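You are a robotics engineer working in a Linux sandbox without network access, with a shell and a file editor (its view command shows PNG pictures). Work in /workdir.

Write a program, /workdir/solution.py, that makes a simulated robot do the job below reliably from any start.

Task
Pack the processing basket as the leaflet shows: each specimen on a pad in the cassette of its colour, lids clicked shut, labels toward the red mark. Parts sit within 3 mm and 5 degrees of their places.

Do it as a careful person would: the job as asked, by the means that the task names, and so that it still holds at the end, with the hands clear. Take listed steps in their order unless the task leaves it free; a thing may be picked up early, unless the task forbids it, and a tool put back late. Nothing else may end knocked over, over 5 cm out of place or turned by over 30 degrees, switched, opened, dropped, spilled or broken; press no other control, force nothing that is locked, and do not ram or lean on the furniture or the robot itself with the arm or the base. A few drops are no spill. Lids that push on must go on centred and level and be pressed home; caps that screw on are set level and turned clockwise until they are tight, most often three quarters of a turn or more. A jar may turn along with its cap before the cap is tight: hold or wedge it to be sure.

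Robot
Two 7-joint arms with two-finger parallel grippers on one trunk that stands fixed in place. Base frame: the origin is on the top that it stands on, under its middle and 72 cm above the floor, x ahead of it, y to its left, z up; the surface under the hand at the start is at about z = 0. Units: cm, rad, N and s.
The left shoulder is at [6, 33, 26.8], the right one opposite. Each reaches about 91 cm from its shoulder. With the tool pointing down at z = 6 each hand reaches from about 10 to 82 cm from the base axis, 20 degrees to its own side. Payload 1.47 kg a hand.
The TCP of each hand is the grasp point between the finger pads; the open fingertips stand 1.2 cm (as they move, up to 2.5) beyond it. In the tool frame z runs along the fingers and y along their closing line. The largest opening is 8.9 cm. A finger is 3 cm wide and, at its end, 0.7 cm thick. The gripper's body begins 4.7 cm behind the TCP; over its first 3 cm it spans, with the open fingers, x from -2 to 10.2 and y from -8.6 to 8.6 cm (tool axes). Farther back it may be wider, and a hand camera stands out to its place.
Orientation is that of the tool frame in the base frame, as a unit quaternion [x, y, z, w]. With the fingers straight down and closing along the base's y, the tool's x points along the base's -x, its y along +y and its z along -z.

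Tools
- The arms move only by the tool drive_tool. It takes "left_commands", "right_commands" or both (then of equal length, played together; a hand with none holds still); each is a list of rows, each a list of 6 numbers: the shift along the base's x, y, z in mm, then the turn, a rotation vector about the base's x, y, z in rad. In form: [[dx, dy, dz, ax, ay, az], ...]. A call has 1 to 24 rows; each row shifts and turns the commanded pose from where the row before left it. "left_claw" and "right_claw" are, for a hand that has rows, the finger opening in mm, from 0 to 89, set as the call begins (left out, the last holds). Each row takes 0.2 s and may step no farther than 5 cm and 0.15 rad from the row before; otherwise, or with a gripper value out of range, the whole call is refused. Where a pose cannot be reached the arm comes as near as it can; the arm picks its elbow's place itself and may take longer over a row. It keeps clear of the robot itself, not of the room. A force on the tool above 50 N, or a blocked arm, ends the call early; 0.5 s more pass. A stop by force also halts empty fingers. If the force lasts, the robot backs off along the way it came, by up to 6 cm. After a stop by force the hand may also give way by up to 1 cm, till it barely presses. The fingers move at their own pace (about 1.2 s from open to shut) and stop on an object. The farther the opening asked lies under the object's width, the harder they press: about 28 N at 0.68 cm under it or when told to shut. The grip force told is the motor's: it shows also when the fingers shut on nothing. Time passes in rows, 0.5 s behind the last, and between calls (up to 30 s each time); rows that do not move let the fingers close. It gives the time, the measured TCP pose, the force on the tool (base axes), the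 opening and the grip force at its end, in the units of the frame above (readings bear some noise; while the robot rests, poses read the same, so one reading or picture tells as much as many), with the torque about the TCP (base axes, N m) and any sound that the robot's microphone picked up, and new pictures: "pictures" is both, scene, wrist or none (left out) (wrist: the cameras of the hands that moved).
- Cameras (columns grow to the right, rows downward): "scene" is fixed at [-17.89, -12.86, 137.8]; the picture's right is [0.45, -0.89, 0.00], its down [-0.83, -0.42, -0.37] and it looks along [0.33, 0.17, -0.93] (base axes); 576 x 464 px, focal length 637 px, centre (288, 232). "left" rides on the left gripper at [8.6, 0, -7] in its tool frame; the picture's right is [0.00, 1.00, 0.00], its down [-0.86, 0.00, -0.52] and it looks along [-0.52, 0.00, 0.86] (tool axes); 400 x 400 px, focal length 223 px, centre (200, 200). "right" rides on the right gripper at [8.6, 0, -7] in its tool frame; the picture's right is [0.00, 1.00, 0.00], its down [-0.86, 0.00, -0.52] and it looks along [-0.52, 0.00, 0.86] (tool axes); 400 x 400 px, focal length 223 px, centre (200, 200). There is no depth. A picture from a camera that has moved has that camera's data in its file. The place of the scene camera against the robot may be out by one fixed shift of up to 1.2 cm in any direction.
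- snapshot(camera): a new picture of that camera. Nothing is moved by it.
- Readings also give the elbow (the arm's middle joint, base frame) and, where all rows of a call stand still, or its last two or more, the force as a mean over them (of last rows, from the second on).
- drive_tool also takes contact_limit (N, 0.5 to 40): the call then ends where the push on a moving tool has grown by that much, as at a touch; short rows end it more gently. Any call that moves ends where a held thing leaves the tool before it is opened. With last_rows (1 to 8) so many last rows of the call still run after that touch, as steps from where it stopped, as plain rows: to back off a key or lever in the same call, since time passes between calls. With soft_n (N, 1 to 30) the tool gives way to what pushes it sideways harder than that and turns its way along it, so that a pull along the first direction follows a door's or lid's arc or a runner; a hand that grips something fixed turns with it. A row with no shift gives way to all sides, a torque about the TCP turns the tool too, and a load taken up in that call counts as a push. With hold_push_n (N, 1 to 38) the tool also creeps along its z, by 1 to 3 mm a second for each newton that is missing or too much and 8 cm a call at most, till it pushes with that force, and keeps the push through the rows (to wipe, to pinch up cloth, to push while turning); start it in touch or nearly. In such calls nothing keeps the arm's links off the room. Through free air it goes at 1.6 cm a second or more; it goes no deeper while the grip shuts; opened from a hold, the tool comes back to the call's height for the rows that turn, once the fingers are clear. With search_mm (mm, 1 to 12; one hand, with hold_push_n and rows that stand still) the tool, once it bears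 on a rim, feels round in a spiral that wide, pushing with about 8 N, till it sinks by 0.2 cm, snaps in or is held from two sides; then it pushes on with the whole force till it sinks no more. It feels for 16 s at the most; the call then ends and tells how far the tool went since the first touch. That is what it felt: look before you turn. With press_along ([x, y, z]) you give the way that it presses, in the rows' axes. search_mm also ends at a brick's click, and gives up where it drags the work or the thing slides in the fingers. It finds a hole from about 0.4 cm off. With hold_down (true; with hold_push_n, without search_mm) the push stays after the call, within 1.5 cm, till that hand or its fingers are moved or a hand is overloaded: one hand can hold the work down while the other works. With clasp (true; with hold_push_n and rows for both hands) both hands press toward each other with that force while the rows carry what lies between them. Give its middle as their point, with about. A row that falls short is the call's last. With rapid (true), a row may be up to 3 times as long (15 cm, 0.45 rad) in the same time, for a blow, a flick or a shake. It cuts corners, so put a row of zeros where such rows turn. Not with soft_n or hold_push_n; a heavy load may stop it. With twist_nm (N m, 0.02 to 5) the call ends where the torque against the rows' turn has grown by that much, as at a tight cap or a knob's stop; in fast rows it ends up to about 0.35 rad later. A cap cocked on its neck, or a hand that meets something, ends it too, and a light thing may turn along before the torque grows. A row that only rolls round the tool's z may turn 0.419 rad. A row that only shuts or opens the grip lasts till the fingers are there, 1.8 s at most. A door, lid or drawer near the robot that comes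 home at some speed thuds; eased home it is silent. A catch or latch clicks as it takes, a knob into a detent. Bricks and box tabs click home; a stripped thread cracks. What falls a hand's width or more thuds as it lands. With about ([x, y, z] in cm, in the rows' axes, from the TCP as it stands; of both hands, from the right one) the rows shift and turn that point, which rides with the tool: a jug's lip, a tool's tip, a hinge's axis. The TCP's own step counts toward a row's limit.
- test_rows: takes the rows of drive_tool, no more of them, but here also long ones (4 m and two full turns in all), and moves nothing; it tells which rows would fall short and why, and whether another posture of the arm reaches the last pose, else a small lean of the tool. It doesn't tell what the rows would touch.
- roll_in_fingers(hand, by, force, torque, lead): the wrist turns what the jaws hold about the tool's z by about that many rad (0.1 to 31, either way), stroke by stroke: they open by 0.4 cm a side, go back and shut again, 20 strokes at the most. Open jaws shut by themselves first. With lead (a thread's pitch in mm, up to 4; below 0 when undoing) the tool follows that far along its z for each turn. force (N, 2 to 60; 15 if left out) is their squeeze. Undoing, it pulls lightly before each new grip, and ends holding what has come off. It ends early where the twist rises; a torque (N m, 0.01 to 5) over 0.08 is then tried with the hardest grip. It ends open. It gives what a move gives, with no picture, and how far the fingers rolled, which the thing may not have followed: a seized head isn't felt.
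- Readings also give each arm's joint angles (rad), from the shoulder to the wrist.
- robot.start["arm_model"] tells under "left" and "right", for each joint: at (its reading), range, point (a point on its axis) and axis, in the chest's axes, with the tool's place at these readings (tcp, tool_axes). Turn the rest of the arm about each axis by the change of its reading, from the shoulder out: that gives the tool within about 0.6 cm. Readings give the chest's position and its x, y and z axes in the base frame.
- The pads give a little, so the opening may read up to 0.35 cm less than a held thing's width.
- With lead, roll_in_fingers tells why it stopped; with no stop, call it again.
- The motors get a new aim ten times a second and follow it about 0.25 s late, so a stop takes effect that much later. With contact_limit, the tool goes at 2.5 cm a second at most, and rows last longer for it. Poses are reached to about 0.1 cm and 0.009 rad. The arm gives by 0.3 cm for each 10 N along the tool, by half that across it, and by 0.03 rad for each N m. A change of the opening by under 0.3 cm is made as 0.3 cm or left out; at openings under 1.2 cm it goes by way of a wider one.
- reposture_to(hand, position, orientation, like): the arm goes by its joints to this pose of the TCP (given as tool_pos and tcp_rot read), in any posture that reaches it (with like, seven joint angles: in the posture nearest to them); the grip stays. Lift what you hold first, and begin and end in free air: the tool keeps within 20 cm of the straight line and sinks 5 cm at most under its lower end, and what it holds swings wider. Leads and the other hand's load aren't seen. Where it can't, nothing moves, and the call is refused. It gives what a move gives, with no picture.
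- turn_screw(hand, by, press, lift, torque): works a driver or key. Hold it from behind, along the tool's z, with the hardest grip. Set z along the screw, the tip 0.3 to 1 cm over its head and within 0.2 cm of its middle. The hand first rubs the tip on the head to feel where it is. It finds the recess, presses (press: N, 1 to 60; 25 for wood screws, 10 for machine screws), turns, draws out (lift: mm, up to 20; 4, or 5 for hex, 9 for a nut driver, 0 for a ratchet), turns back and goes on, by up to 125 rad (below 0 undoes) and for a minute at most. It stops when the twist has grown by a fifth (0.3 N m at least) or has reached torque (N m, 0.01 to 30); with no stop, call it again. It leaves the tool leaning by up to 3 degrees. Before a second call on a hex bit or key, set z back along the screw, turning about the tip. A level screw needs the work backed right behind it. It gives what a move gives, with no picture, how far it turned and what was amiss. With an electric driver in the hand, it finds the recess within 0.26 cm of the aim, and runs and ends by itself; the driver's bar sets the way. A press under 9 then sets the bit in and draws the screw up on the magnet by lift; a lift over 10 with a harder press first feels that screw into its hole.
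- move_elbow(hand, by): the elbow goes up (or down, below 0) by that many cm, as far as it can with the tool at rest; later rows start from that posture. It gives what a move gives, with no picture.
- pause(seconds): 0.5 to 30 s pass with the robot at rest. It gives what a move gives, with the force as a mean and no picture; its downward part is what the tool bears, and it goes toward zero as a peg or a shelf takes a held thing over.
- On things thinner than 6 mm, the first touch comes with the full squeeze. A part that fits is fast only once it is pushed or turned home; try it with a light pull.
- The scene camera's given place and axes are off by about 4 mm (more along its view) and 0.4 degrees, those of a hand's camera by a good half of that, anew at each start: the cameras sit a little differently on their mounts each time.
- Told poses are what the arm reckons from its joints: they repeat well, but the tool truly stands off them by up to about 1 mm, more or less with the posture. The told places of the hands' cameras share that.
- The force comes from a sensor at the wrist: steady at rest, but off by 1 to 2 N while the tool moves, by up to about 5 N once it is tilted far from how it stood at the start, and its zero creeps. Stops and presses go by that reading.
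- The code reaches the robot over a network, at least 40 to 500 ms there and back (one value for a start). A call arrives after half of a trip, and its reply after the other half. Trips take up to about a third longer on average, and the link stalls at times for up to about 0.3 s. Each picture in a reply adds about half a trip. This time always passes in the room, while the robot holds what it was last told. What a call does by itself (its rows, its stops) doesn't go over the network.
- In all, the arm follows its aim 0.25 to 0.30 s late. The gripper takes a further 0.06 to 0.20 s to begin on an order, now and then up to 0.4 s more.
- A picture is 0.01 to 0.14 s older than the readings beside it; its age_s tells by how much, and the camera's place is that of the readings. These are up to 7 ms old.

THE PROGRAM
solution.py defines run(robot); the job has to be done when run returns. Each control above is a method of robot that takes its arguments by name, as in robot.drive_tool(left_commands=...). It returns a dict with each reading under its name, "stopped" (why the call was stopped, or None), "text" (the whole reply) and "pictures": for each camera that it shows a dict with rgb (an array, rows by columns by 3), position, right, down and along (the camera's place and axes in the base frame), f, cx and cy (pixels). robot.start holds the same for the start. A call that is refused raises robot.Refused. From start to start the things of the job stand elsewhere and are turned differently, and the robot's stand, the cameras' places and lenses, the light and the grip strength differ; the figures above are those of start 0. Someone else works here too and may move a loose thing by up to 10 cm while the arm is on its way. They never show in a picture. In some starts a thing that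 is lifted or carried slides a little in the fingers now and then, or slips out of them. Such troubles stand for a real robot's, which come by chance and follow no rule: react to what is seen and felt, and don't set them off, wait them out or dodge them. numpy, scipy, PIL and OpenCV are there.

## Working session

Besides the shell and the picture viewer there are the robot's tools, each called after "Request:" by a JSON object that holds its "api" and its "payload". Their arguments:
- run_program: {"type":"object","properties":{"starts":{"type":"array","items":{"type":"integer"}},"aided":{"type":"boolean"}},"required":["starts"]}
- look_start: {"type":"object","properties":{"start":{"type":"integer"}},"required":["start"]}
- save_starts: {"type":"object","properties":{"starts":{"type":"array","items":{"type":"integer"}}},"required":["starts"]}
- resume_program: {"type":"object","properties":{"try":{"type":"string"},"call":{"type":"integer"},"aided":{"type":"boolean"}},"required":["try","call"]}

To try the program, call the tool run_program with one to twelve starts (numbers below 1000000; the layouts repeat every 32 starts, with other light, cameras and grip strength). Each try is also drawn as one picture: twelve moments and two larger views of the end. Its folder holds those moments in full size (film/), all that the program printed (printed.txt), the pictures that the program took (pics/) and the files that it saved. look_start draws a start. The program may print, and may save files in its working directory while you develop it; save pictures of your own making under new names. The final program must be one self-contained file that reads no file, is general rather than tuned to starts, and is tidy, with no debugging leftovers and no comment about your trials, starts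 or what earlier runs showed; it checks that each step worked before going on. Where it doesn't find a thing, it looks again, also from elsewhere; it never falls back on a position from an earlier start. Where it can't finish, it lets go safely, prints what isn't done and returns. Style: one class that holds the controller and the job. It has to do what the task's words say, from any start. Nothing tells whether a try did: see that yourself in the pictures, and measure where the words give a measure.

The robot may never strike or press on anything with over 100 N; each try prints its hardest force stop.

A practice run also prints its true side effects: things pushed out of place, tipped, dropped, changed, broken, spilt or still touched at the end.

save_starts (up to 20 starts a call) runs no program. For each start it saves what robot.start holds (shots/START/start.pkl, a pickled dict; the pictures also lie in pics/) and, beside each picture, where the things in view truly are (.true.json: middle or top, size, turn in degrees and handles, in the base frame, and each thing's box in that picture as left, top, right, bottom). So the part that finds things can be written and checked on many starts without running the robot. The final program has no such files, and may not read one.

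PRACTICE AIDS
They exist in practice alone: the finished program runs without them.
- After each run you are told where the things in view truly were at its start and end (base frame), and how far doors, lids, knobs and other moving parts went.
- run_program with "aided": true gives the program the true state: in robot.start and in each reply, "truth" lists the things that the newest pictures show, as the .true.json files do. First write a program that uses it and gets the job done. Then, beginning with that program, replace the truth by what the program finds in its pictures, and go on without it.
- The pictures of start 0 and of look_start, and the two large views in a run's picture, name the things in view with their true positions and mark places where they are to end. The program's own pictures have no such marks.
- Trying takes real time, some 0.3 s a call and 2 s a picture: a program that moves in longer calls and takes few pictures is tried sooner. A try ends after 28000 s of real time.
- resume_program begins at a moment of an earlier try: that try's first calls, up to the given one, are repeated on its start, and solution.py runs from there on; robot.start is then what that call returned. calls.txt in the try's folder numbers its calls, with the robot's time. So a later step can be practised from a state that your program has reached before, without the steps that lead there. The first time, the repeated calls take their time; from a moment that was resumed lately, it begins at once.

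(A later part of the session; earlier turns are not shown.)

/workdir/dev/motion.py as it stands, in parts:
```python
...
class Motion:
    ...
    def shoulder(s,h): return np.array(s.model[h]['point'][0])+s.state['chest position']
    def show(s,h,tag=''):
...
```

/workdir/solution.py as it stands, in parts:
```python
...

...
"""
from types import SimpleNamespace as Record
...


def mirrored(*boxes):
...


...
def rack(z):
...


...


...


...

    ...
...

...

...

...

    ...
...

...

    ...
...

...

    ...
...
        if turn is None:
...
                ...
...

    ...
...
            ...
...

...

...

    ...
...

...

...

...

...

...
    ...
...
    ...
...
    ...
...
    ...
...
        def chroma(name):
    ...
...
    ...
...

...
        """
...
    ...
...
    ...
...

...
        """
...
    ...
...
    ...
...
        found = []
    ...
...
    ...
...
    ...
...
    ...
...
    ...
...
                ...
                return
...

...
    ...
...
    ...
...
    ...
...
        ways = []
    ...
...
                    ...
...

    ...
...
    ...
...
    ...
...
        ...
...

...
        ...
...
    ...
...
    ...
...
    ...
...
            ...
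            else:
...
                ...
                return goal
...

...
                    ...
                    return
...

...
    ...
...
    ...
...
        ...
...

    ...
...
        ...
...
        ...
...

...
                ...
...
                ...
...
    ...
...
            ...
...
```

```bash
cd /workdir && cat > dev/main.py <<'E'
"""Packs the processing basket: two tiers of cassettes, each with pad, specimen and lid, then the cover.

Lengths are in cm, angles in rad. A pose is a 4x4 matrix; a part's frame lies in the middle of its underside.
"""
from types import SimpleNamespace as Record

import cv2
import numpy as np
from numpy.linalg import inv, norm
from scipy.optimize import least_squares
from scipy.spatial.transform import Rotation


def frame(shift=(0, 0, 0), turn=(0, 0, 0)):
    pose = np.eye(4)
    pose[:3, :3] = cv2.Rodrigues(np.array(turn, float))[0]
    pose[:3, 3] = shift
    return pose


def upright(x, y, z, yaw=0.0):
    return frame((x, y, z), (0, 0, yaw))


def raised(pose, dz):
    return upright(0, 0, dz) @ pose


def at_height(pose, z):
    return raised(pose, z - pose[2, 3])


def carry(pose, points):
    return np.asarray(points) @ pose[:3, :3].T + pose[:3, 3]


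def turn_of(pose):
    return Rotation.from_matrix(pose[:3, :3]).as_rotvec()


def yaw_of(pose):
    return np.arctan2(-pose[0, 1], pose[1, 1])


def tilt_of(pose):
    return np.arccos(min(1.0, abs(pose[2, 2])))


def apart(a, b):
    return norm(a[:2, 3] - b[:2, 3])


def wrap(angle, period=2 * np.pi):
    return (angle + period / 2) % period - period / 2


def finger_tip(opening):
    """How far the fingertips stand beyond the TCP: the fingers swing on 5.5 cm links."""
    return np.sqrt(5.5 ** 2 - (opening / 2 - 0.89) ** 2) - 3.0


def mirrored(*boxes):
    """Boxes (x0, x1, y0, y1, z0, z1) with their mirror images in x and y."""
    return sorted({(*sorted((a * x0, a * x1)), *sorted((b * y0, b * y1)), z0, z1)
                   for x0, x1, y0, y1, z0, z1 in boxes for a in (1, -1) for b in (1, -1)})


def holes(z):
    return [(side * (1.8 + 0.95 * i), 0.95 * j, z, 0.185, 0.185)
            for side in (-1, 1) for i in range(8) for j in range(-3, 4)]


def slots(y, z):
    return [(0.4 * i - 1.8, y + 1.8 * j, z, 0.075, 0.65) for i in range(10) for j in (-1, 0, 1)]


def rack(z):
    """Floor, walls and ribs of a tier whose floor lies at z."""
    return mirrored((-9.4, 9.4, -4.15, 4.15, z - 0.3, z - 0.02), (-9.4, 9.4, 3.85, 4.15, z, z + 2.25),
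                    (9.1, 9.4, -4.15, 4.15, z, z + 2.25), (1.1, 1.4, 2.65, 3.85, z, z + 1.3),
                    (6.8, 7.1, 2.65, 3.85, z, z + 1.3))


def shape(size, solids, marks=(), hull=(), cell=0.2, step=6, period=np.pi):
    """solids hide what lies behind them, marks are dark (x, y, z, half x, half y), hull gives the coloured outline;
    cell and step (degrees) set the grain of the coarse search, period is the turn after which it fits again."""
    return Record(size=np.array(size), solids=np.array(solids), marks=np.reshape(marks, (-1, 5)),
                  hull=np.reshape(hull, (-1, 3)), cell=cell, step=np.radians(step), period=period)


SHAPES = {
    'basket': shape((18.8, 8.3, 4.0), rack(1.8) + mirrored((-0.35, 0.35, 2.35, 3.05, 1.8, 7.7)), holes(1.8),
                    cell=0.95 / 8, step=2),
    'tier': shape((18.8, 8.3, 2.6), rack(0.3), holes(0.3), cell=0.95 / 8, step=2),
    'cover': shape((18.8, 8.3, 2.8), [(-9.4, 9.4, -4.15, 4.15, 0, 0.28), (-2, 2, -0.65, 0.65, 0.3, 2.8)], holes(0.3),
                   cell=0.95 / 8, step=2),
    'cassette': shape((5.2, 7.5, 1.7),
                      [(2.3, 2.6, -2.45, 3.75, 0, 1.7), (-2.6, -2.3, -2.45, 3.75, 0, 1.7),
                       (-2.6, 2.6, 3.45, 3.75, 0, 1.7), (-2.6, 2.6, -2.45, -2.15, 0, 1.7),
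                       (-2.6, 2.6, -3.1, -2.45, 0, 1.0), (-2.6, 2.6, -3.75, 3.75, 0, 0.18)], slots(0.65, 0.2),
                      [(x, y, z) for x in (-2.6, 2.6)
                       for y, z in ((3.75, 0), (3.75, 1.7), (-2.45, 1.7), (-3.75, 0.35), (-3.75, 0))],
                      period=2 * np.pi),
    'lid': shape((5.2, 6.2, 0.6), [(-2.6, 2.6, -3.1, 3.1, 0.2, 0.58)], slots(0, 0.63), cell=0.1, step=3),
    'pad': shape((4.4, 5.4, 0.4), [(-2.2, 2.2, -2.7, 2.7, 0, 0.4)],
                 hull=[(x, y, z) for x in (-2.2, 2.2) for y in (-2.7, 2.7) for z in (0.12, 0.4)]),
    'specimen': shape((3.8, 3.8, 0.7), [(-1.7, 1.7, -1.7, 1.7, 0, 0.7)],
                      hull=[(1.87 * np.cos(a), 1.87 * np.sin(a), z) for a in np.arange(24) * np.pi / 12
                            for z in (0, 0.7)], step=360, period=2 * np.pi),
}

# Hue (typical, from, to) and least saturation.
COLOURS = {'orange': (24, 8, 36, 0.5), 'yellow': (48, 36, 72, 0.45), 'green': (135, 95, 168, 0.22),
           'teal': (191, 170, 203, 0.3), 'blue': (214, 203, 240, 0.28), 'red': (358, 335, 372, 0.4)}

# across: the tool's yaw on the part; tips: fingertip height over its underside; room: extra opening to come down
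# with; squeeze: opening asked under its width; rests: heights of the table, a tray and the part's own stand.
GRIPS = {
    'cassette': Record(across=np.pi / 2, width=5.2, tips=0.7, room=0.7, squeeze=0.7, rests=(0, 0.4)),
    'pad': Record(across=np.pi / 2, width=4.4, tips=0.15, room=1.0, squeeze=0.5, rests=(0, 0.4, 1.1)),
    'specimen': Record(across=np.pi / 2, width=3.8, tips=0.25, room=1.2, squeeze=0.35, rests=(0, 0.4, 0.9)),
    'lid': Record(across=np.pi / 2, width=5.2, tips=0.3, room=1.0, squeeze=0.7, rests=(0, 0.4, 1.1)),
    'tier': Record(across=0, width=8.3, tips=1.1, room=0.6, squeeze=0.7, rests=(0, 0.4)),
    'cover': Record(across=0, width=1.3, tips=1.1, room=1.4, squeeze=0.7, rests=(0, 0.4)),
}

# The leaflet: floor height and cassette colours (at -x and +x, the red mark being at -y) of each tier.
TIERS = ((1.8, ('yellow', 'green')), (4.3, ('blue', 'orange')))
SEAT_X, CAVITY_Y, TIER_Z, COVER_Z = 4.1, 0.65, 4.0, 6.6

HANDS = ('left', 'right')
DOWN = frame(turn=(0, np.pi, 0))
TRAVEL_Z = 12.0
LEVEL = (1.0, 1.0, 0.06, 0.004, 0.004, 0.1)  # slack of a fit for what stands level at a known height
LOOSE = (1.0, 1.0, 0.6, 0.1, 0.1, 0.1)


def part(kind, colour=None, pose=np.eye(4)):
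    return Record(kind=kind, colour=colour, shape=SHAPES[kind], pose=pose)


class Setback(Exception):
    """A step did not work."""


class BasketPacker:
    def __init__(self, robot):
        self.robot = robot
        self.state = dict(robot.start)
        self.arms = robot.start['arm_model']
        self.aim = {hand: self.tool(hand) for hand in HANDS}
        self.mount = {hand: np.eye(4) for hand in HANDS}
        self.parked = set()
        self.held = None                # the part in the fingers; its pose is in the tool frame
        self.basket = None
        self.packed = [part('basket')]  # poses in the basket's frame, from the bottom up
        self.sightings = []             # loose parts as last seen
        self.stations_used = 0
        self.tray_yaw = 0.0

    # ------------------------------------------------------------------ kinematics

    def tool(self, hand):
        return frame(self.state[hand + '_tool_pos'], Rotation.from_quat(self.state[hand + '_tcp_rot']).as_rotvec())

    def joints(self, hand):
        return np.array(self.state[hand + '_joint angles'])

    def polar(self, hand, pose):
        """Distance and bearing of a pose from the hand's shoulder."""
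        x, y = pose[:2, 3] - self.arms[hand]['point'][0][:2]
        return np.hypot(x, y), np.arctan2(y, x)

    def outward(self, hand, distance, bearing, z):
        """The tool pointing down at a place about the shoulder, its camera away from it."""
        x, y, _ = self.arms[hand]['point'][0]
        return upright(x, y, z, bearing) @ upright(distance, 0, 0, np.pi) @ DOWN

    def twist(self, hand, pose):
        return wrap(yaw_of(pose) - self.polar(hand, pose)[1] - np.pi)

    def roll_sense(self, hand):
        arm = self.arms[hand]
        return -np.sign(np.dot(arm['axis'][6], arm['tool_axes'][2]))

    def forward(self, hand, joints):
        arm = self.arms[hand]
        link, points, axes = frame(self.state['chest position']), [], []
        for point, axis, angle in zip(arm['point'], arm['axis'], joints - arm['at']):
            points.append(carry(link, point))
            axes.append(link[:3, :3] @ axis)
            link = link @ frame(point, np.multiply(axis, angle)) @ frame(np.negative(point))
        tool = frame(arm['tcp'])
        tool[:3, :3] = np.transpose(arm['tool_axes'])
        return link @ tool, np.array(points), np.array(axes)

    def inverse(self, hand, pose, joints):
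        low, high = np.transpose(self.arms[hand]['range'])
        joints = np.clip(joints, low, high)
        for _ in range(40):
            tool, points, axes = self.forward(hand, joints)
            error = np.r_[(pose - tool)[:3, 3] / 30, turn_of(pose @ inv(tool))]
            if abs(error).max() < 2e-3:
                return joints
            jacobian = np.c_[np.cross(axes, tool[:3, 3] - points) / 30, axes].T
            for _ in range(2):
                step = jacobian.T @ np.linalg.solve(jacobian @ jacobian.T + 1e-4 * np.eye(6), error)
                jacobian = jacobian * ~((joints <= low) & (step < 0) | (joints >= high) & (step > 0))
            joints = np.clip(joints + step * min(1, 0.5 / abs(step).max()), low, high)
        return None

    def postures(self, hand, pose):
        """Joint angles for a pose: the usual posture first, then those with the wrist turned over,
        which reach closer to the shoulder."""
        sense, twist = self.roll_sense(hand), self.twist(hand, pose)
        first = -sense * self.polar(hand, pose)[1]
        seeds = [(first, 0, 0, 2.3, 0, 0.8, sense * twist)]
        seeds += [(first, 0, 0, 2.4, side * 2.9, -0.8, sense * twist - side * np.pi) for side in (1, -1)]
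        return [joints for joints in (self.inverse(hand, pose, seed) for seed in seeds) if joints is not None]

    def strain(self, hand, pose):
        """How awkward a low pose is for this hand."""
        distance = self.polar(hand, pose)[0]
        twist = abs(self.twist(hand, pose)) / np.pi
        return twist ** 2 * (6 if distance < 20 else 1) + max(0, distance - 45) / 10 + max(0, 13 - distance)

    # ------------------------------------------------------------------ motion

    @staticmethod
    def between(start, goal, turn=None, step=4.0, swing=0.14):
        """Poses along a straight line; turn picks the way round the vertical."""
        if turn is None:
            turn = wrap(yaw_of(goal) - yaw_of(start))
        shift, lean = (goal - start)[:3, 3], turn_of(upright(0, 0, 0, -turn) @ goal @ inv(start))
        count = max(1, int(np.ceil(max(norm(shift) / step, (abs(turn) + norm(lean)) / swing))))
        return [upright(*(start[:3, 3] + shift * k), turn * k) @ frame(turn=lean * k) @ frame(turn=turn_of(start))
                for k in np.arange(1, count + 1) / count]

    def rows(self, hand, path):
        return [np.r_[(b - a)[:3, 3] * 10, turn_of(b @ inv(a))].tolist() for a, b in zip([self.aim[hand]] + path, path)]

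    def drive(self, hand, path, **options):
        """Plays the poses; False if the move ended early."""
        for first in range(0, len(path), 24):
            piece = path[first:first + 24]
            self.state.update(heard=None)
            self.state.update(self.robot.drive_tool(**{hand + '_commands': self.rows(hand, piece)}, **options))
            self.parked.discard(hand)
            whole = not self.state['stopped'] and 'short' not in self.state['text']
            self.aim[hand] = piece[-1] if whole and 'hold_push_n' not in options else self.tool(hand)
            self.check_hold(hand)
            if not whole:
                return False
        return True

    def move(self, hand, goal, step=4.0):
        if not self.drive(hand, self.between(self.aim[hand], goal, step=step) + [goal]):
            raise Setback(f'the {hand} hand was stopped on its way')

    def feel(self, hand, goal, step=0.15):
        """Moves slowly to the goal; True if something is touched before."""
        return not self.drive(hand, self.between(self.aim[hand], goal, step=step), contact_limit=3)

    def set_opening(self, hand, opening):
        self.drive(hand, [self.aim[hand]], **{hand + '_claw': min(89.0, opening * 10)})

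    def route(self, hand, goal, turn, **grain):
        """Up to the travelling height, across without closing in on the shoulder, and down."""
        start = self.aim[hand]
        up, over = (at_height(pose, max(TRAVEL_Z, pose[2, 3])) for pose in (start, goal))
        path = self.between(start, up, **grain) if up[2, 3] > start[2, 3] + 0.1 else []
        least = min(self.polar(hand, start)[0], self.polar(hand, goal)[0], 24)
        for pose in self.between(up, over, turn, **grain):
            distance, bearing = self.polar(hand, pose)
            path.append(frame(max(0, least - distance) * np.array([np.cos(bearing), np.sin(bearing), 0])) @ pose)
        return path + (self.between(over, goal, **grain) if over[2, 3] > goal[2, 3] + 0.1 else [])

    def reachable(self, hand, path):
        return 'fall short' not in self.robot.test_rows(**{hand + '_commands': self.rows(hand, path)})['text']

    def go_straight(self, hand, goal, then=()):
        """Goes there in the present posture, if it also serves for the poses that follow."""
        start = self.aim[hand]
        short = wrap(yaw_of(goal) - yaw_of(start))
        sweep = self.polar(hand, goal)[1] - self.polar(hand, start)[1]
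        for turn in (short, short - np.copysign(2 * np.pi, short)):
            if abs(self.joints(hand)[6] + self.roll_sense(hand) * (turn - sweep)) > 3.2:
                continue
            if self.reachable(hand, self.route(hand, goal, turn, step=14, swing=0.6) + list(then)):
                if not self.drive(hand, self.route(hand, goal, turn, step=3.5) + [goal]):
                    raise Setback(f'the {hand} hand was stopped on its way')
                return True
        return False

    def travel(self, hand, goal, then=(), onward=0.0):
        """Goes to the goal, changing the arm's posture near its shoulder if need be; onward is the twist wanted later."""
        distance, bearing = self.polar(hand, goal)
        turned_over = abs(self.joints(hand)[4]) > 1.7 and self.joints(hand)[5] < 0
        if not (turned_over and distance > 21 and not self.held) and self.go_straight(hand, goal, then):
            return True
        gate = self.outward(hand, 22, min((distance, bearing), self.polar(hand, self.aim[hand]))[1], 13)
        if not self.go_straight(hand, gate):
            self.go_straight(hand, frame((gate - self.aim[hand])[:3, 3]) @ self.aim[hand])
        postures = self.postures(hand, gate)
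        if distance < 18.5:
            postures.sort(key=lambda q: abs(q[6] + self.roll_sense(hand) * onward) + 9 * (abs(q[4]) < 1.7))
        for joints in postures:
            try:
                self.state.update(self.robot.reposture_to(
                    hand=hand, position=gate[:3, 3].tolist(), like=joints.tolist(),
                    orientation=Rotation.from_matrix(gate[:3, :3]).as_quat().tolist()))
            except self.robot.Refused:
                continue
            self.aim[hand] = self.tool(hand) if self.state['stopped'] else gate
            self.check_hold(hand)
            if self.go_straight(hand, goal, then):
                return True
        return False

    def park(self, hand):
        if hand not in self.parked:
            self.travel(hand, self.outward(hand, 26, 0.15 if hand == 'left' else -0.15, 30))
            self.parked.add(hand)

    def make_way(self, hand):
        self.park(HANDS[hand == 'left'])

    # ------------------------------------------------------------------ pictures

    def look(self, hand):
        """A white-balanced picture of the hand's camera, with maps of its dark marks and its colours."""
        picture = self.robot.snapshot(camera=hand)['pictures'][hand]
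        rgb = picture['rgb'].astype('f4') + 1
        level = rgb.mean(2)
        rgb /= np.median((rgb / level[..., None])[(level > 45) & (level < 235)], 0)
        rgb = cv2.GaussianBlur(rgb, (0, 0), 0.5)
        grey = rgb.mean(2)
        band = cv2.GaussianBlur(grey, (0, 0), 3) - grey
        dark = band / np.sqrt(cv2.GaussianBlur(band ** 2, (0, 0), 5) + (2 + 0.03 * grey) ** 2)
        maps = {'grey': grey, 'dark': np.clip(dark, -1.5, 1.5)}
        hue, saturation, value = cv2.split(cv2.cvtColor(cv2.GaussianBlur(rgb, (0, 0), 0.6), cv2.COLOR_RGB2HSV))
        for name, (_, low, high, least) in COLOURS.items():
            maps[name] = ((hue - low) % 360 < high - low) * (value > 22) * np.clip((saturation - least) * 10 + 0.5, 0, 1)
        axes = np.transpose([picture['right'], picture['down'], picture['along']])
        told = frame(picture['position'], Rotation.from_matrix(axes).as_rotvec())
        lens = np.array([[picture['f'], 0, picture['cx'] - 0.5], [0, picture['f'], picture['cy'] - 0.5], [0, 0, 1]])
        half, tip = self.state[hand + '_width'] / 2, finger_tip(self.state[hand + '_width'])
        gripper = mirrored((-1.5, 1.5, half - 0.1, half + 1.1, tip - 5, tip), (-2, 2, half + 0.4, 8, -6, tip - 3.2))
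        return Record(rgb=rgb, maps=maps, told=told, eye=told @ self.mount[hand], lens=lens, tool=self.tool(hand),
                      gripper=np.array(gripper + [(-2, 6.8, -9, 9, -9, -6.6)]))

    @staticmethod
    def project(view, points):
        seen = carry(inv(view.eye), points) @ view.lens.T
        return seen[..., :2] / np.maximum(seen[..., 2:], 1e-3)

    def sample(self, view, image, points):
        pixels = self.project(view, points).astype('f4').reshape(len(points), -1, 2)
        return cv2.remap(image, pixels, None, cv2.INTER_LINEAR).reshape(points.shape[:-1])

    def visible(self, view, points, parts):
        """Which points lie in the picture, hidden neither by the parts nor by the gripper."""
        pixels = self.project(view, points)
        seen = ((pixels > 3) & (pixels < np.array(view.rgb.shape[1::-1]) - 4)).all(1)
        for pose, boxes in [(p.pose, p.shape.solids) for p in parts] + [(view.tool, view.gripper)]:
            start = carry(inv(pose), points)
            ray = carry(inv(pose), view.eye[:3, 3]) - start + 1e-9
            crossings = (boxes.reshape(-1, 1, 3, 2) - start[..., None]) / ray[..., None]
            enter, leave = crossings.min(3).max(2), crossings.max(3).min(2)
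            seen &= ~((enter < leave) & (leave > 0.004) & (enter < 1)).any(0)
        return seen

    @staticmethod
    def placed(parts, pose):
        return [Record(**{**vars(p), 'pose': pose @ p.pose}) for p in parts]

    @staticmethod
    def template(parts):
        """The look of a stack of parts from above: weights on the picture's maps, each at its height."""
        cell = parts[0].shape.cell
        nx, ny = np.ceil((parts[0].shape.size[:2] / 2 + 0.9) / cell).astype(int)
        grid = np.dstack(np.meshgrid(np.arange(-nx, nx + 1) * cell, np.arange(-ny, ny + 1) * cell, 0))
        open_above, layers = np.ones(grid.shape[:2], bool), {}
        for p in reversed(parts):
            x, y, _ = np.moveaxis(carry(inv(p.pose), grid + [0, 0, p.pose[2, 3]]), 2, 0)
            length, breadth, height = p.shape.size
            ring = p.kind == 'specimen'
            outside = np.hypot(x, y) - length / 2 if ring else np.maximum(abs(x) - length / 2, abs(y) - breadth / 2)
            if len(p.shape.marks) and cell < 0.15:
                ink = sum(np.clip((hx - abs(x - mx)) / cell + 0.5, 0, 1) * np.clip((hy - abs(y - my)) / cell + 0.5, 0, 1)
                          for mx, my, _, hx, hy in p.shape.marks)
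                plate = open_above & (outside < (0 if p.kind == 'lid' else -0.4))
                if (ink * plate).sum() > 1:
                    key = 'dark', round(p.pose[2, 3] + p.shape.marks[0, 2], 1)
                    layers[key] = layers.get(key, 0) + (ink - ink[plate].mean()) * plate
            inside = open_above & (outside < 0) & (outside > (-0.45 if ring else -9))
            if p.colour and inside.sum() * cell ** 2 > 3:
                around = (outside > 0.3) & (outside < 0.9) | (outside < -0.7) & ring
                key = p.colour, round(p.pose[2, 3] + 0.7 * height, 1)
                layers[key] = layers.get(key, 0) + (inside / inside.sum() - around / around.sum()) * 4 / cell ** 2
            open_above &= outside > 0
        total = sum(weights[weights > 0].sum() for weights in layers.values())
        return [(name, z, (weights / total).astype('f4')) for (name, z), weights in layers.items()]

    def search(self, view, parts, guess, radius, spread, count=1):
        """The best (score, pose) matches within radius and spread (rad) of the guess, in its plane."""
        base, layers = parts[0].shape, self.template(parts)
        cell, gap = base.cell, 0.8 * base.size[:2].min()
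        reach = int(radius / cell)
        ny, nx = np.array(layers[0][2].shape) // 2 + reach
        matches = []
        for turn in np.arange(-int(spread / base.step), int(spread / base.step) + 1) * base.step:
            pose, scores = guess @ upright(0, 0, 0, turn), 0
            camera = view.lens @ (inv(view.eye) @ pose)[:3]
            for name, z, weights in layers:
                homography = camera @ [[cell, 0, -nx * cell], [0, cell, -ny * cell], [0, 0, z], [0, 0, 1]]
                flat = cv2.warpPerspective(view.maps[name], homography, (2 * nx + 1, 2 * ny + 1),
                                           flags=cv2.INTER_LINEAR | cv2.WARP_INVERSE_MAP)
                scores = scores + cv2.matchTemplate(flat, weights, cv2.TM_CCORR)
            for _ in range(count):
                _, score, _, (u, v) = cv2.minMaxLoc(scores)
                matches.append((score, pose @ upright((u - reach) * cell, (v - reach) * cell, 0)))
                cv2.circle(scores, (u, v), int(gap / cell), -9, -1)
        best = []
        for score, pose in sorted(matches, key=lambda match: -match[0]):
            if len(best) < count and all(apart(pose, other) > gap for _, other in best):
                best.append((score, pose))
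        return best

    @staticmethod
    def tint(colour, against=None):
        """Weights on red, green and blue that show a colour and ignore grey and the colour against which it lies."""
        def chroma(name):
            rgb = cv2.cvtColor(np.float32([[[COLOURS[name][0], 1, 1]]]), cv2.COLOR_HSV2RGB)[0, 0]
            return (rgb - rgb.mean()) / norm(rgb - rgb.mean())
        weights = chroma(colour)
        if against:
            weights = weights - max(0, weights @ chroma(against)) * chroma(against)
        return weights / (weights @ chroma(colour))

    def outline(self, view, p):
        """Points on a part's outline as the camera sees it, with the directions across and along it."""
        corners = carry(p.pose, p.shape.hull)
        ring = corners[cv2.convexHull(self.project(view, corners).astype('f4'), returnPoints=False)[:, 0]]
        points, along = [], []
        for a, b in zip(ring, np.roll(ring, -1, 0)):
            count = int(norm(b - a) / 0.42)
            points += [a + (b - a) * (k + 0.5) / count for k in range(count)]
            along += [(b - a) / norm(b - a)] * count
        points, along = np.reshape(points, (-1, 3)), np.reshape(along, (-1, 3))
        across = np.cross(along, points - view.eye[:3, 3])
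        across *= (np.sign(((points - corners.mean(0)) * across).sum(1)) / norm(across, axis=1))[:, None]
        return points, across, 0.12 * along

    def probe(self, view, image, points, across, along, half, span):
        """Scans across marks of a given half width, or across outlines (half = 0).

        Each row holds the expected point, the pixel where it was found, the picture's direction across it and a weight.
        """
        offsets = np.linspace(-span, span, 21)

        def profile(shift):
            lines = points[:, None] + across[:, None] * (offsets + shift)[:, None]
            return self.sample(view, image, lines[:, :, None] + along[:, None, None] * [[-1], [0], [1]]).mean(2)

        if half:
            light = profile(half + 0.07) + profile(-half - 0.07)
            contrast = (light - profile(half - 0.07) - profile(0.07 - half)) / (light.mean(1, keepdims=True) + 10)
        else:
            inner = profile(-0.06)
            contrast = (inner - profile(0.06)) / (abs(np.percentile(inner, 75)) + 15)
        peak = contrast.argmax(1).clip(1, len(offsets) - 2)
        before, top, after = (contrast[np.arange(len(points)), peak + k] for k in (-1, 0, 1))
        nudge = np.clip((after - before) / (4 * top - 2 * before - 2 * after + 1e-6), -1, 1)
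        found = points + across * (offsets[peak] + nudge * span / 10)[:, None]
        pixels = self.project(view, found)
        tangent = self.project(view, found + 0.1 * along) - pixels
        weight = (top >= np.maximum(before, after)) * (top > 0.05) * np.clip(top / max(np.median(top), 0.1), 0, 1)
        return np.c_[points, pixels, tangent[:, ::-1] * [1, -1] / norm(tangent, axis=1)[:, None], weight]

    def measure(self, view, parts, span, around, against):
        """Probes the parts' visible marks; the outline serves where there are none, and for a wide span."""
        rows = [np.zeros((0, 8))]
        for p in parts:
            marks = p.shape.marks
            if len(marks) and (span < 0.3 or not p.colour):
                points = carry(p.pose, marks[:, :3])
                for axis in (0, 1):
                    half, across = marks[0, 3 + axis], p.pose[None, :3, axis]
                    along = p.pose[None, :3, 1 - axis] * marks[0, 4 - axis] / 2
                    seen = np.all([self.visible(view, points + side * across * (half + 0.08), parts + around)
                                   for side in (1, -1)], 0)
                    if seen.any():
                        rows.append(self.probe(view, view.maps['grey'], points[seen], across, along, half,
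                                               min(span, 2.5 * half)))
            elif len(parts) == 1:
                points, across, along = self.outline(view, p)
                seen = self.visible(view, points + 0.05 * across, around)
                if seen.any():
                    rows.append(self.probe(view, view.rgb @ self.tint(p.colour, against), points[seen], across[seen],
                                           along[seen], 0, span))
        return np.vstack(rows)

    def fit(self, views, parts, pose, slack, around=(), against=None):
        """Refines a pose by robust least squares; slack is how far it may shift and turn in its own axes.

        The result has the pose, and the count and share of the probes that agree with it.
        """
        rough = parts[0].kind == 'specimen'
        noise, slack = (1.5 if rough else 0.3), np.r_[slack, 0.03 if rough else 1e-5]
        start, change = pose, np.zeros(7)
        for span in (0.5, 0.35, 0.2, 0.2) if parts[0].colour else (0.28, 0.2):
            found = [self.measure(view, self.placed(parts, pose), span, list(around), against) for view in views]
            local = [carry(inv(pose), rows[:, :3]) for rows in found]
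            weight = np.concatenate([rows[:, 7] for rows in found])

            def errors(x):
                moved = start @ frame(x[:3], x[3:6]) @ np.diag([1 + x[6], 1 + x[6], 1, 1])
                return np.concatenate([((self.project(view, carry(moved, points)) - rows[:, 3:5]) * rows[:, 5:7]).sum(1)
                                       for view, points, rows in zip(views, local, found)])

            for width in np.maximum((12 * span, 5 * span, 0), 2 * noise):
                error = errors(change)
                slopes = np.array([errors(change + step) - error for step in 1e-4 * np.eye(7)]) / 1e-4
                trust = weight / (1 + (error / width) ** 2) / (3 * noise ** 2)
                change = change - np.linalg.solve(slopes * trust @ slopes.T + np.diag(slack ** -2.0),
                                                  slopes * trust @ error + change / slack ** 2)
            pose = start @ frame(change[:3], change[3:6])
        agree = (weight > 0) & (abs(errors(change)) < 2.5 * noise)
        return Record(pose=pose, count=agree.sum(), probes=len(agree), share=agree.sum() / max(len(agree), 12))

    # ------------------------------------------------------------------ finding things

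    def steel_kind(self, view, pose):
        """Tells basket, tier and cover apart, given a tier's pose fitted to their holes."""
        if pose[2, 3] > 1.0:
            return 'basket'
        handle = [(x, y, 2.6) for x in (-1.2, 0, 1.2) for y in (-0.2, 0.2)]
        plate = [(x, y, 0.3) for x in (-4.2, -3.2, 3.2, 4.2) for y in (-1.4, 1.4)]
        handle, plate = (np.median(self.sample(view, view.maps['grey'], carry(pose, p))) for p in (handle, plate))
        return 'cover' if handle < 0.6 * plate else 'tier'

    def in_basket(self, pose):
        return self.basket is not None and (abs(carry(inv(self.basket), pose[:3, 3])[:2]) < (9, 4)).all()

    def detect(self, view, kind, colour, centre, radius):
        """Loose parts of one kind within radius of a point on the table, the surest first."""
        found = []
        if kind in ('basket', 'tier', 'cover'):
            for score, pose in self.search(view, [part('tier')], upright(*centre, 0.9), radius, np.pi / 2, 3):
                fit = self.fit([view], [part('tier')], pose, LOOSE[:3] + (0.03, 0.03, 0.1))
                if score > 0.3 and fit.share > 0.6 and fit.count > 40 and self.steel_kind(view, fit.pose) == kind:
                    found.append(raised(fit.pose, -1.5) if kind == 'basket' else fit.pose)
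        else:
            guess = upright(*centre, GRIPS[kind].rests[-1], self.tray_yaw)
            least = {'cassette': 0.6, 'pad': 0.6, 'specimen': 0.22, 'lid': 0.45}[kind]
            found = [pose for score, pose in self.search(view, [part(kind, colour)], guess, radius, np.pi / 2, 5)
                     if score > least]
        return [part(kind, colour, pose) for pose in found if kind == 'basket' or not self.in_basket(pose)]

    def stations(self, kind):
        """Places to look from, those where this kind most likely lies first."""
        side = {'basket': 0, 'cassette': 1, 'tier': 1, 'cover': 1}.get(kind, -1)
        spots = [(x, y) for y in (37, 5, -27) for x in (39, 28)]
        spots.sort(key=lambda spot: abs(spot[1] - 5 - 32 * side))
        spots += [(x, y) for x in (55, 70) for y in (10, 35)] + [(33, 55), (33, -45), (20, 15), (20, -15)]
        return [('left' if y > 0 else 'right', upright(x, y, 28, np.pi) @ DOWN) for x, y in spots]

    def survey(self, kind, colour):
        """Yields loose parts of one kind: first those seen before, then what shows from one station after another."""
        def known():
            while match := next((p for p in self.sightings if (p.kind, p.colour) == (kind, colour)), None):
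                self.sightings = [p for p in self.sightings if p is not match]
                yield match

        yield from known()
        for hand, station in self.stations(kind):
            self.make_way(hand)
            if self.travel(hand, station):
                view = self.look(hand)
                self.sightings += self.detect(view, kind, colour, carry(view.tool, (-2, 0, 0))[:2], 30)
                yield from known()

    def inspect(self, view, item):
        """The pose of a loose part in a close view, near where it was last seen or else anywhere; None if not there."""
        alone, steel = [part(item.kind, item.colour)], item.kind in ('tier', 'cover')
        guess = upright(*item.pose[:3, 3], yaw_of(item.pose))

        def candidates():
            yield from (pose for _, pose in self.search(view, alone, guess, 2, 0.15))
            found = self.detect(view, item.kind, item.colour, guess[:2, 3], 13)
            yield from sorted((p.pose for p in found), key=lambda pose: apart(pose, guess))

        for pose in candidates():
            turns = (0, np.pi) if item.kind == 'cassette' else (0,)
            fit = max((self.fit([view], alone, pose @ upright(0, 0, 0, turn), LOOSE) for turn in turns),
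                      key=lambda fit: fit.count)
            if fit.share > 0.75 and fit.count > 18 and (not steel or self.steel_kind(view, fit.pose) == item.kind):
                return fit.pose
        return None

    def track_basket(self, view, around=(), wide=True):
        """Updates the basket's pose from a view; False if it does not show."""
        for radius, spread in ((1.5, 0.08), (13, np.pi / 2))[:1 + wide]:
            pose = self.search(view, self.packed, upright(*self.basket[:2, 3], 0, yaw_of(self.basket)), radius, spread)
            fit = self.fit([view], self.packed, pose[0][1], LEVEL, around)
            if fit.share > 0.7 and fit.count > 15:
                self.basket = fit.pose
                return True
        return False

    def find_basket(self):
        for seen in self.survey('basket', None):
            self.basket = seen.pose
            if all(self.calibrate(hand) for hand in HANDS[::-1]):
                return
        raise Setback('the basket was not found')

    def calibrate(self, hand):
        """Circles over the basket to learn how the camera sits on the hand, and on which side the red mark is."""
        self.make_way(hand)
        self.set_opening(hand, 8.9)
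        for _ in range(4):
            views, poses = [], []
            distance, bearing = self.polar(hand, self.basket)
            for twist in np.radians((-135, -45, 45, 135)):
                if self.travel(hand, self.outward(hand, distance, bearing, 13) @ upright(0, 0, 0, -twist)):
                    view = self.look(hand)
                    if not self.track_basket(view):
                        break
                    views.append(view)
                    poses.append(self.fit([view], self.packed, self.basket, LOOSE).pose)
                    if apart(poses[0], poses[-1]) > 1.5:
                        break
            if len(views) > 2 and self.solve_mount(hand, views, poses) and self.read_mark(views):
                return True
        return False

    def solve_mount(self, hand, views, poses):
        corners = [(x, y, 1.8) for x in (-6, 6) for y in (-3, 3)]

        def errors(x):
            true = carry(upright(x[6], x[7], 0, x[8]), corners)
            seen = [carry(view.told @ frame(x[:3], x[3:6]) @ inv(view.eye) @ pose, corners)
                    for view, pose in zip(views, poses)]
            return np.r_[np.ravel(seen - true) / 0.06, x[:3] / 0.25, x[3:6] / 0.0045]

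        solution = least_squares(errors, np.r_[np.zeros(6), self.basket[:2, 3], yaw_of(self.basket)])
        if np.sqrt(np.mean(solution.fun ** 2)) > 1.5:
            return False
        x = solution.x
        self.mount[hand], self.basket = frame(x[:3], x[3:6]), upright(x[6], x[7], 0, x[8])
        for view in views:
            view.eye = view.told @ self.mount[hand]
        return True

    def read_mark(self, views):
        """Turns the basket's frame so that the red mark lies at -y."""
        strip = [(x, -y, 0.7) for x in np.linspace(-1.8, 1.8, 9) for y in (4.3, 4.5, 4.7)]
        turned = self.basket @ upright(0, 0, 0, np.pi)
        here, there = (max(self.sample(view, view.maps['red'], carry(pose, strip)).mean() for view in views)
                       for pose in (self.basket, turned))
        if there > here:
            self.basket = turned
        return max(here, there) > 2 * min(here, there) + 0.1

    # ------------------------------------------------------------------ picking

    @staticmethod
    def grasps(kind):
        """The two tool poses that hold a part, in its frame."""
        grip = GRIPS[kind]
        return [upright(0, 0, grip.tips + finger_tip(grip.width), grip.across + flip) @ DOWN for flip in (0, np.pi)]

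    @staticmethod
    def alike(item, pose):
        """The poses in which a part looks and fits as in this one."""
        return [pose @ upright(0, 0, 0, turn) for turn in np.arange(0, 6, item.shape.period)]

    def options(self, item, target):
        """Ways to bring a part to the target as (hand, grasp, twist on arrival), the easiest first."""
        ways = []
        for hand in HANDS:
            for grasp in self.grasps(item.kind):
                place = min((pose @ grasp for pose in self.alike(item, self.basket @ target)),
                            key=lambda pose: self.strain(hand, pose))
                strain = self.strain(hand, item.pose @ grasp) + self.strain(hand, place)
                ways.append((strain + 0.3 * (hand in self.parked), hand, grasp, self.twist(hand, place)))
        return [way[1:] for way in sorted(ways, key=lambda way: way[0])]

    def hover(self, item, target):
        """Brings a hand over the part, such that it can go on to grasp it."""
        for hand, grasp, onward in self.options(item, target):
            low = item.pose @ grasp
            if self.polar(hand, low)[0] < 72:
                self.make_way(hand)
                if self.travel(hand, at_height(low, max(TRAVEL_Z, low[2, 3] + 7)), [low], onward):
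                    return hand, grasp
        raise Setback(f'no hand reaches the {item.kind}')

    @staticmethod
    def resting(item, pose):
        """Snaps a measured pose to the surface that the part lies on."""
        rest = min(GRIPS[item.kind].rests, key=lambda z: abs(z - pose[2, 3]))
        if tilt_of(pose) > 0.07:
            return pose
        return upright(*pose[:2, 3], rest if abs(rest - pose[2, 3]) < 0.25 else pose[2, 3], yaw_of(pose))

    def pick(self, item, target):
        """Looks until the part is found lying still, then takes it. False if it is not there."""
        grip, alone = GRIPS[item.kind], [part(item.kind, item.colour)]
        for _ in range(5):
            hand, grasp = self.hover(item, target)
            if abs(self.state[hand + '_width'] - grip.width - grip.room) > 0.15:
                self.set_opening(hand, grip.width + grip.room)
            high = self.look(hand)
            pose = self.inspect(high, item)
            if pose is None:
                return False
            before, item.pose = item.pose, self.resting(item, pose)
            if apart(before, pose) > 2 or abs(wrap(yaw_of(before) - yaw_of(pose))) > 0.3:
                continue
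            clear = item.shape.size[2] - grip.tips + 0.9
            self.move(hand, raised(item.pose @ grasp, clear))
            fit = self.fit([high, self.look(hand)], alone, pose, LOOSE)
            if fit.share < 0.7:
                continue
            item.pose = self.resting(item, fit.pose)
            self.move(hand, raised(item.pose @ grasp, clear))
            if self.feel(hand, item.pose @ grasp, 0.25) and self.tool(hand)[2, 3] > (item.pose @ grasp)[2, 3] + 0.3:
                continue
            self.set_opening(hand, grip.width - grip.squeeze)
            if abs(self.state[hand + '_width'] - grip.width) > 0.25:
                self.set_opening(hand, grip.width + grip.room)
                continue
            item.hand, item.pose = hand, inv(self.tool(hand)) @ item.pose
            item.pose[1, 3] = 0
            self.held = item
            self.move(hand, raised(self.aim[hand], 2), step=0.7)
            return True
        return False

    def check_hold(self, hand):
        item = self.held
        if item and item.hand == hand:
            grip = GRIPS[item.kind]
            if self.state[hand + '_width'] < grip.width - grip.squeeze + 0.12:
                self.lose(item)

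    def lose(self, item):
        pose = self.tool(item.hand) @ item.pose
        self.held = None
        self.sightings.insert(0, part(item.kind, item.colour, upright(*pose[:2, 3], 0.4, yaw_of(pose))))
        raise Setback(f'the {item.kind} left the fingers')

    def measure_hold(self, view, against=None):
        """Updates how the part sits in the fingers; returns it as it stands in the room."""
        item = self.held
        alone, expected = [part(item.kind, item.colour)], view.tool @ item.pose
        axis = int(GRIPS[item.kind].across == 0)
        slack = np.array([0.5, 0.5, 0.1 if item.kind == 'pad' else 0.3, 0.005, 0.005, 0.005])
        slack[axis], slack[3 + axis] = 0.04, 0.06
        best = self.fit([view], alone, expected, slack, against=against)
        if best.share < 0.85 or len(item.shape.marks):
            guesses = [raised(expected, -drop) @ frame(turn=pitch * np.eye(3)[axis])
                       for drop in (0, 0.35, 0.7) for pitch in (0, 0.06, -0.06, 0.13, -0.13)]
            pose = max((self.search(view, alone, guess, 1.5, 0)[0] for guess in guesses), key=lambda match: match[0])[1]
            best = max(best, self.fit([view], alone, pose, slack, against=against), key=lambda fit: fit.count)
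        if best.share < 0.5:
            raise Setback(f'the {item.kind} is not seen in the fingers')
        item.pose = inv(view.tool) @ best.pose
        return part(item.kind, item.colour, best.pose)

    # ------------------------------------------------------------------ placing

    def release_pose(self, item, target):
        """The tool pose at which the held part is let go: seated, or with the fingertips on its cassette's rim."""
        pose = target @ inv(item.pose)
        if item.kind in ('pad', 'specimen'):
            rim = self.basket[2, 3] + self.cassette_at(inv(self.basket) @ target).pose[2, 3] + 1.7
            pose = at_height(pose, rim + finger_tip(self.state[item.hand + '_width']))
        return raised(pose, 0.1) if item.kind == 'lid' else pose

    def cassette_at(self, target):
        return min((p for p in self.packed if p.kind == 'cassette'), key=lambda p: norm((p.pose - target)[:3, 3]))

    def viewpoints(self, item, low):
        """Poses near the place of release from which the camera sees past the held part."""
        top = at_height(low, max(TRAVEL_Z - 0.5, low[2, 3] + 5.5))
        if item.kind in ('tier', 'cover'):
            poses = [at_height(low, TRAVEL_Z + 0.5) @ upright(-3, side * 12, 0) for side in (1, -1)]
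            return sorted(poses, key=lambda pose: abs(self.polar(item.hand, pose)[0] - 35))
        return [top @ upright(-back, 0, 0) for back in (5, 2.5)]

    def approach(self, item, target):
        """Carries the part to a viewpoint at the basket and looks until the basket is found standing still."""
        hand = item.hand
        for _ in range(5):
            before = self.basket
            goals = sorted(self.alike(item, target), key=lambda goal: self.strain(hand, before @ goal @ inv(item.pose)))
            for goal in goals:
                low = self.release_pose(item, before @ goal)
                if any(self.travel(hand, pose, [at_height(low, pose[2, 3]), low]) for pose in self.viewpoints(item, low)):
                    break
            else:
                raise Setback(f'the place of the {item.kind} is out of reach')
            view = self.look(hand)
            held = self.measure_hold(view)
            if not self.track_basket(view, [held]):
                self.seek_basket(hand)
            elif apart(before, self.basket) < 0.5 and abs(wrap(yaw_of(before) - yaw_of(self.basket))) < 0.06:
                return goal
        raise Setback('the basket was not found standing still')

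    def seek_basket(self, hand):
        """Looks for the basket from higher up and from the sides."""
        for x, y in ((-4, 0), (-4, 12), (-4, -12), (8, 0), (-14, 0)):
            pose = at_height(frame((self.basket - self.aim[hand])[:3, 3]) @ self.aim[hand], 20) @ upright(x, y, 0)
            if self.travel(hand, pose):
                view = self.look(hand)
                if self.track_basket(view, self.placed([self.held], view.tool) if self.held else []):
                    return
        raise Setback('the basket is lost from sight')

    def settle(self, hand, goal):
        """Moves to a pose and takes out what the arm then misses of it."""
        self.move(hand, goal)
        for _ in range(2):
            miss = (goal - self.tool(hand))[:3, 3] * (1, 1, 0)
            if norm(miss) > 0.05:
                self.move(hand, frame(miss) @ self.aim[hand])

    def lower(self, item, goal):
        """Sets the held part down in its place; False if it meets something too soon, or nothing."""
        hand = item.hand
        cassette = self.cassette_at(goal) if item.kind in ('pad', 'specimen') else None
        entry = {'cassette': 2.9, 'tier': 4.4, 'cover': 1.8}.get(item.kind, 1.3)
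        low = self.release_pose(item, self.basket @ goal)
        self.move(hand, at_height(low, self.aim[hand][2, 3]))
        self.move(hand, raised(low, entry))
        self.measure_hold(self.look(hand), cassette and cassette.colour)
        low = self.release_pose(item, self.basket @ goal)
        self.settle(hand, raised(low, entry - 0.3))
        self.feel(hand, at_height(self.aim[hand], low[2, 3] - 0.5))
        return abs(self.tool(hand)[2, 3] - low[2, 3]) < 0.3

    def check_seat(self, hand, item, goal):
        """Looks at the part that was let go; returns its pose in the basket if it sits in its place."""
        tool = self.aim[hand]
        back = 0 if item.kind in ('tier', 'cover') else 4.5
        if not self.go_straight(hand, at_height(tool, max(TRAVEL_Z, tool[2, 3] + 5.5)) @ upright(-back, 0, 0)):
            self.move(hand, at_height(tool, max(TRAVEL_Z, tool[2, 3] + 5.5)))
        view = self.look(hand)
        if back:
            self.track_basket(view, [part(item.kind, item.colour, self.basket @ goal)], wide=False)
        alone, around = [part(item.kind, item.colour)], self.placed(self.packed, self.basket)
        against = {'pad': self.cassette_at(goal).colour, 'specimen': 'teal'}[item.kind] \
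            if item.kind in ('pad', 'specimen') else None
        pose = self.basket @ goal if item.colour else self.search(view, alone, self.basket @ goal, 1.2, 0.1)[0][1]
        fit = self.fit([view], alone, pose, (0.3, 0.3, 0.3, 0.05, 0.05, 0.05), around, against)
        error = inv(self.basket @ goal) @ fit.pose
        self.note(item, fit, error)
        if fit.share > 0.6 and norm(error[:2, 3]) < 0.27 and abs(error[2, 3]) < 0.3 and norm(turn_of(error)) < 0.075:
            return goal @ upright(*error[:2, 3], 0, yaw_of(error))
        self.sightings.insert(0, part(item.kind, item.colour, fit.pose))
        raise Setback(f'the {item.kind} does not sit in its place')

    def note(self, *_):
        pass

    def press_lid(self, hand, lid):
        """Presses on the lid's middle with shut fingers, harder each time, until it clicks."""
        tool = self.aim[hand]
        top = self.basket @ lid.pose @ upright(0, 0, 0.7 + finger_tip(0))
        top = upright(*top[:3, 3], yaw_of(tool)) @ DOWN
        self.set_opening(hand, 0)
        self.move(hand, at_height(top, tool[2, 3]))
        self.move(hand, raised(top, 0.7))
        if not self.feel(hand, raised(top, -0.5)):
            raise Setback('the lid was not felt')
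        for force in (14, 26, 38):
            self.drive(hand, [self.aim[hand]] * 6, hold_push_n=force)
            if self.state['heard']:
                break
        clicked = self.state['heard']
        self.move(hand, raised(top, 2))
        if not clicked:
            raise Setback('the lid did not click')

    def install(self, kind, colour, target):
        """Fetches a part and puts it at the target, a pose in the basket's frame."""
        problem = None
        for _ in range(6):
            try:
                if not self.held and not any(self.pick(item, target) for item in self.survey(kind, colour)):
                    raise Setback(f'no {kind} was found')
                item = self.held
                goal = self.approach(item, target)
                if not self.lower(item, goal):
                    raise Setback(f'the {kind} did not go into its place')
                self.held = None
                self.set_opening(item.hand, GRIPS[kind].width + 0.7)
                self.move(item.hand, raised(self.aim[item.hand], 2), step=0.7)
                self.packed.append(part(kind, colour, self.check_seat(item.hand, item, goal)))
                return item.hand
            except Setback as setback:
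                problem = setback
                self.note(setback)
        raise problem

    # ------------------------------------------------------------------ the job

    def pack_tier(self, floor, colours):
        for colour, side in zip(colours, (-1, 1)):
            self.install('cassette', colour, upright(side * SEAT_X, 0, floor))
        cassettes = self.packed[-2:]
        for cassette in cassettes:
            self.install('pad', 'teal', cassette.pose @ upright(0, CAVITY_Y, 0.27))
        for cassette in cassettes:
            self.install('specimen', cassette.colour, cassette.pose @ upright(0, CAVITY_Y, 0.67))
        for cassette in cassettes:
            hand = self.install('lid', None, cassette.pose @ upright(0, CAVITY_Y, 1.4))
            self.press_lid(hand, self.packed[-1])

    def run(self):
        try:
            self.find_basket()
            self.pack_tier(*TIERS[0])
            self.install('tier', None, upright(0, 0, TIER_Z))
            self.pack_tier(*TIERS[1])
            self.install('cover', None, upright(0, 0, COVER_Z))
            print('The basket is packed.')
        except Setback as setback:
            print('Not finished:', setback)
        for hand in HANDS:
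            self.park(hand)


def run(robot):
    BasketPacker(robot).run()
E
cat > dev/debug.py <<'E'


# ======== development harness ========
import pickle, time, traceback
np.set_printoptions(precision=2, suppress=True, linewidth=200)
def fmt(T): return '[%.2f %.2f %.2f y%.1f t%.1f]' % (*T[:3, 3], np.degrees(yaw_of(T)), np.degrees(tilt_of(T)))
NAMES = {'basket': 'processing', 'tier': 'upper tier', 'cover': 'basket cover', 'cassette': 'large cassette', 'lid': 'cassette lid', 'pad': 'biopsy', 'specimen': 'inked'}
class Spy:
    def __init__(s, robot): s.r = robot; s.Refused = robot.Refused; s.start = robot.start; s.n = 0; s.truth = None; s.pic = None
    def __getattr__(s, name):
        f = getattr(s.r, name)
        def call(**kw):
            s.n += 1
            try: r = f(**kw)
            except s.Refused as e:
                print('  #%d REFUSED' % s.n, name, str(e)[:200]); raise
            if name == 'snapshot': s.truth = r.get('truth'); s.pic = r['pictures'][kw['camera']]
            elif name == 'test_rows':
                if 'every row' not in r['text']: print('  #%d test' % s.n, r['text'][:150].replace('\n', ' '))
            else:
                h = kw.get('hand') or ('left' if 'left_commands' in kw else 'right')
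                if r['stopped'] or r.get('heard') or name != 'drive_tool' or 'short' in r['text'] or h + '_claw' in kw and kw[h + '_claw'] < r[h + '_width'] * 10 - 1 or 'hold_push_n' in kw:
                    print('  #%d' % s.n, name[:5], h, 't', r['t'], r[h + '_tool_pos'], 'F', r[h + '_force'], 'w', r[h + '_width'], r[h + '_finger_force'], 'q', np.round(r[h + '_joint angles'], 1), r.get('heard') or '', (r['stopped'] or '')[:110], r['text'][:200] if 'short' in r['text'] else '')
            return r
        return call
class Debug(BasketPacker):
    def __init__(s, robot):
        super().__init__(Spy(robot)); s.views = []; s.t0 = time.time()
    def true(s, kind, pose):
        c = [t for t in s.robot.truth or [] if NAMES[kind] in t['name']]
        if not c: return ''
        t = min(c, key=lambda t: norm(np.array(t['centre']) - carry(pose, (0, 0, SHAPES[kind].size[2] / 2))))
        d = carry(pose, (0, 0, SHAPES[kind].size[2] / 2 if kind != 'basket' else 3.85)) - t['centre']
        return 'err %s yaw %.1f tilt %s' % (d, np.degrees(wrap(yaw_of(pose) - np.radians(t['yaw']), SHAPES[kind].period)), t['tilt'])
    def look(s, hand):
        v = super().look(hand); v.n = len(s.views)
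        s.views.append(dict(hand=hand, pic=s.robot.pic, truth=s.robot.truth, state={k: x for k, x in s.state.items() if k.startswith(hand)}, mount=s.mount[hand], call=s.robot.n, basket=s.basket,
                            packed=[(p.kind, p.colour, p.pose) for p in s.packed], held=s.held and (s.held.kind, s.held.colour, s.held.pose)))
        return v
    def detect(s, view, kind, colour, centre, radius):
        r = super().detect(view, kind, colour, centre, radius); print('  v%d detect' % view.n, kind, colour, radius, [fmt(p.pose) for p in r]); return r
    def inspect(s, view, item):
        r = super().inspect(view, item); print('  v%d inspect' % view.n, r is not None and fmt(r), r is not None and s.true(item.kind, r), s.lastfit); return r
    def fit(s, views, *a, **k):
        r = super().fit(views, *a, **k); s.lastfit = '(%d/%d)' % (r.count, r.probes)
        if len(views) > 1: print('  v%d both' % views[1].n, fmt(r.pose), s.true(a[0][0].kind, r.pose), s.lastfit)
        return r
    def track_basket(s, view, *a, **k):
        r = super().track_basket(view, *a, **k); print('  v%d basket' % view.n, r, fmt(s.basket), s.true('basket', s.basket), s.lastfit); return r
    def solve_mount(s, hand, *a):
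        r = super().solve_mount(hand, *a); print('  mount', hand, r, s.mount[hand][:3, 3], turn_of(s.mount[hand]) * 1000, fmt(s.basket), s.true('basket', s.basket)); return r
    def measure_hold(s, view, *a):
        r = super().measure_hold(view, *a); print('  v%d hold' % view.n, fmt(s.held.pose), s.true(r.kind, r.pose), s.lastfit); return r
    def lower(s, item, goal):
        r = super().lower(item, goal); print('  lower', r, (s.tool(item.hand) - s.release_pose(item, s.basket @ goal))[:3, 3]); return r
    def note(s, *a):
        if len(a) == 1: print('SETBACK #%d' % s.robot.n, a[0])
        else: print('  v%d seat' % (len(s.views) - 1), fmt(a[2]), s.true(a[0].kind, a[1].pose), s.lastfit)
    def install(s, kind, colour, target):
        print('== %s %s #%d t=%s real=%d' % (kind, colour, s.robot.n, s.state['t'], time.time() - s.t0)); return super().install(kind, colour, target)
def run(robot):
    d = Debug(robot)
    try: d.run()
    except Exception: print(traceback.format_exc())
    print('calls', d.robot.n, 'views', len(d.views), 'real', int(time.time() - d.t0))
    pickle.dump(d.views, open('views.pkl', 'wb'))
E
cat dev/main.py dev/debug.py > solution.py && python3 -c "import solution"
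```

```text
(no output)
```

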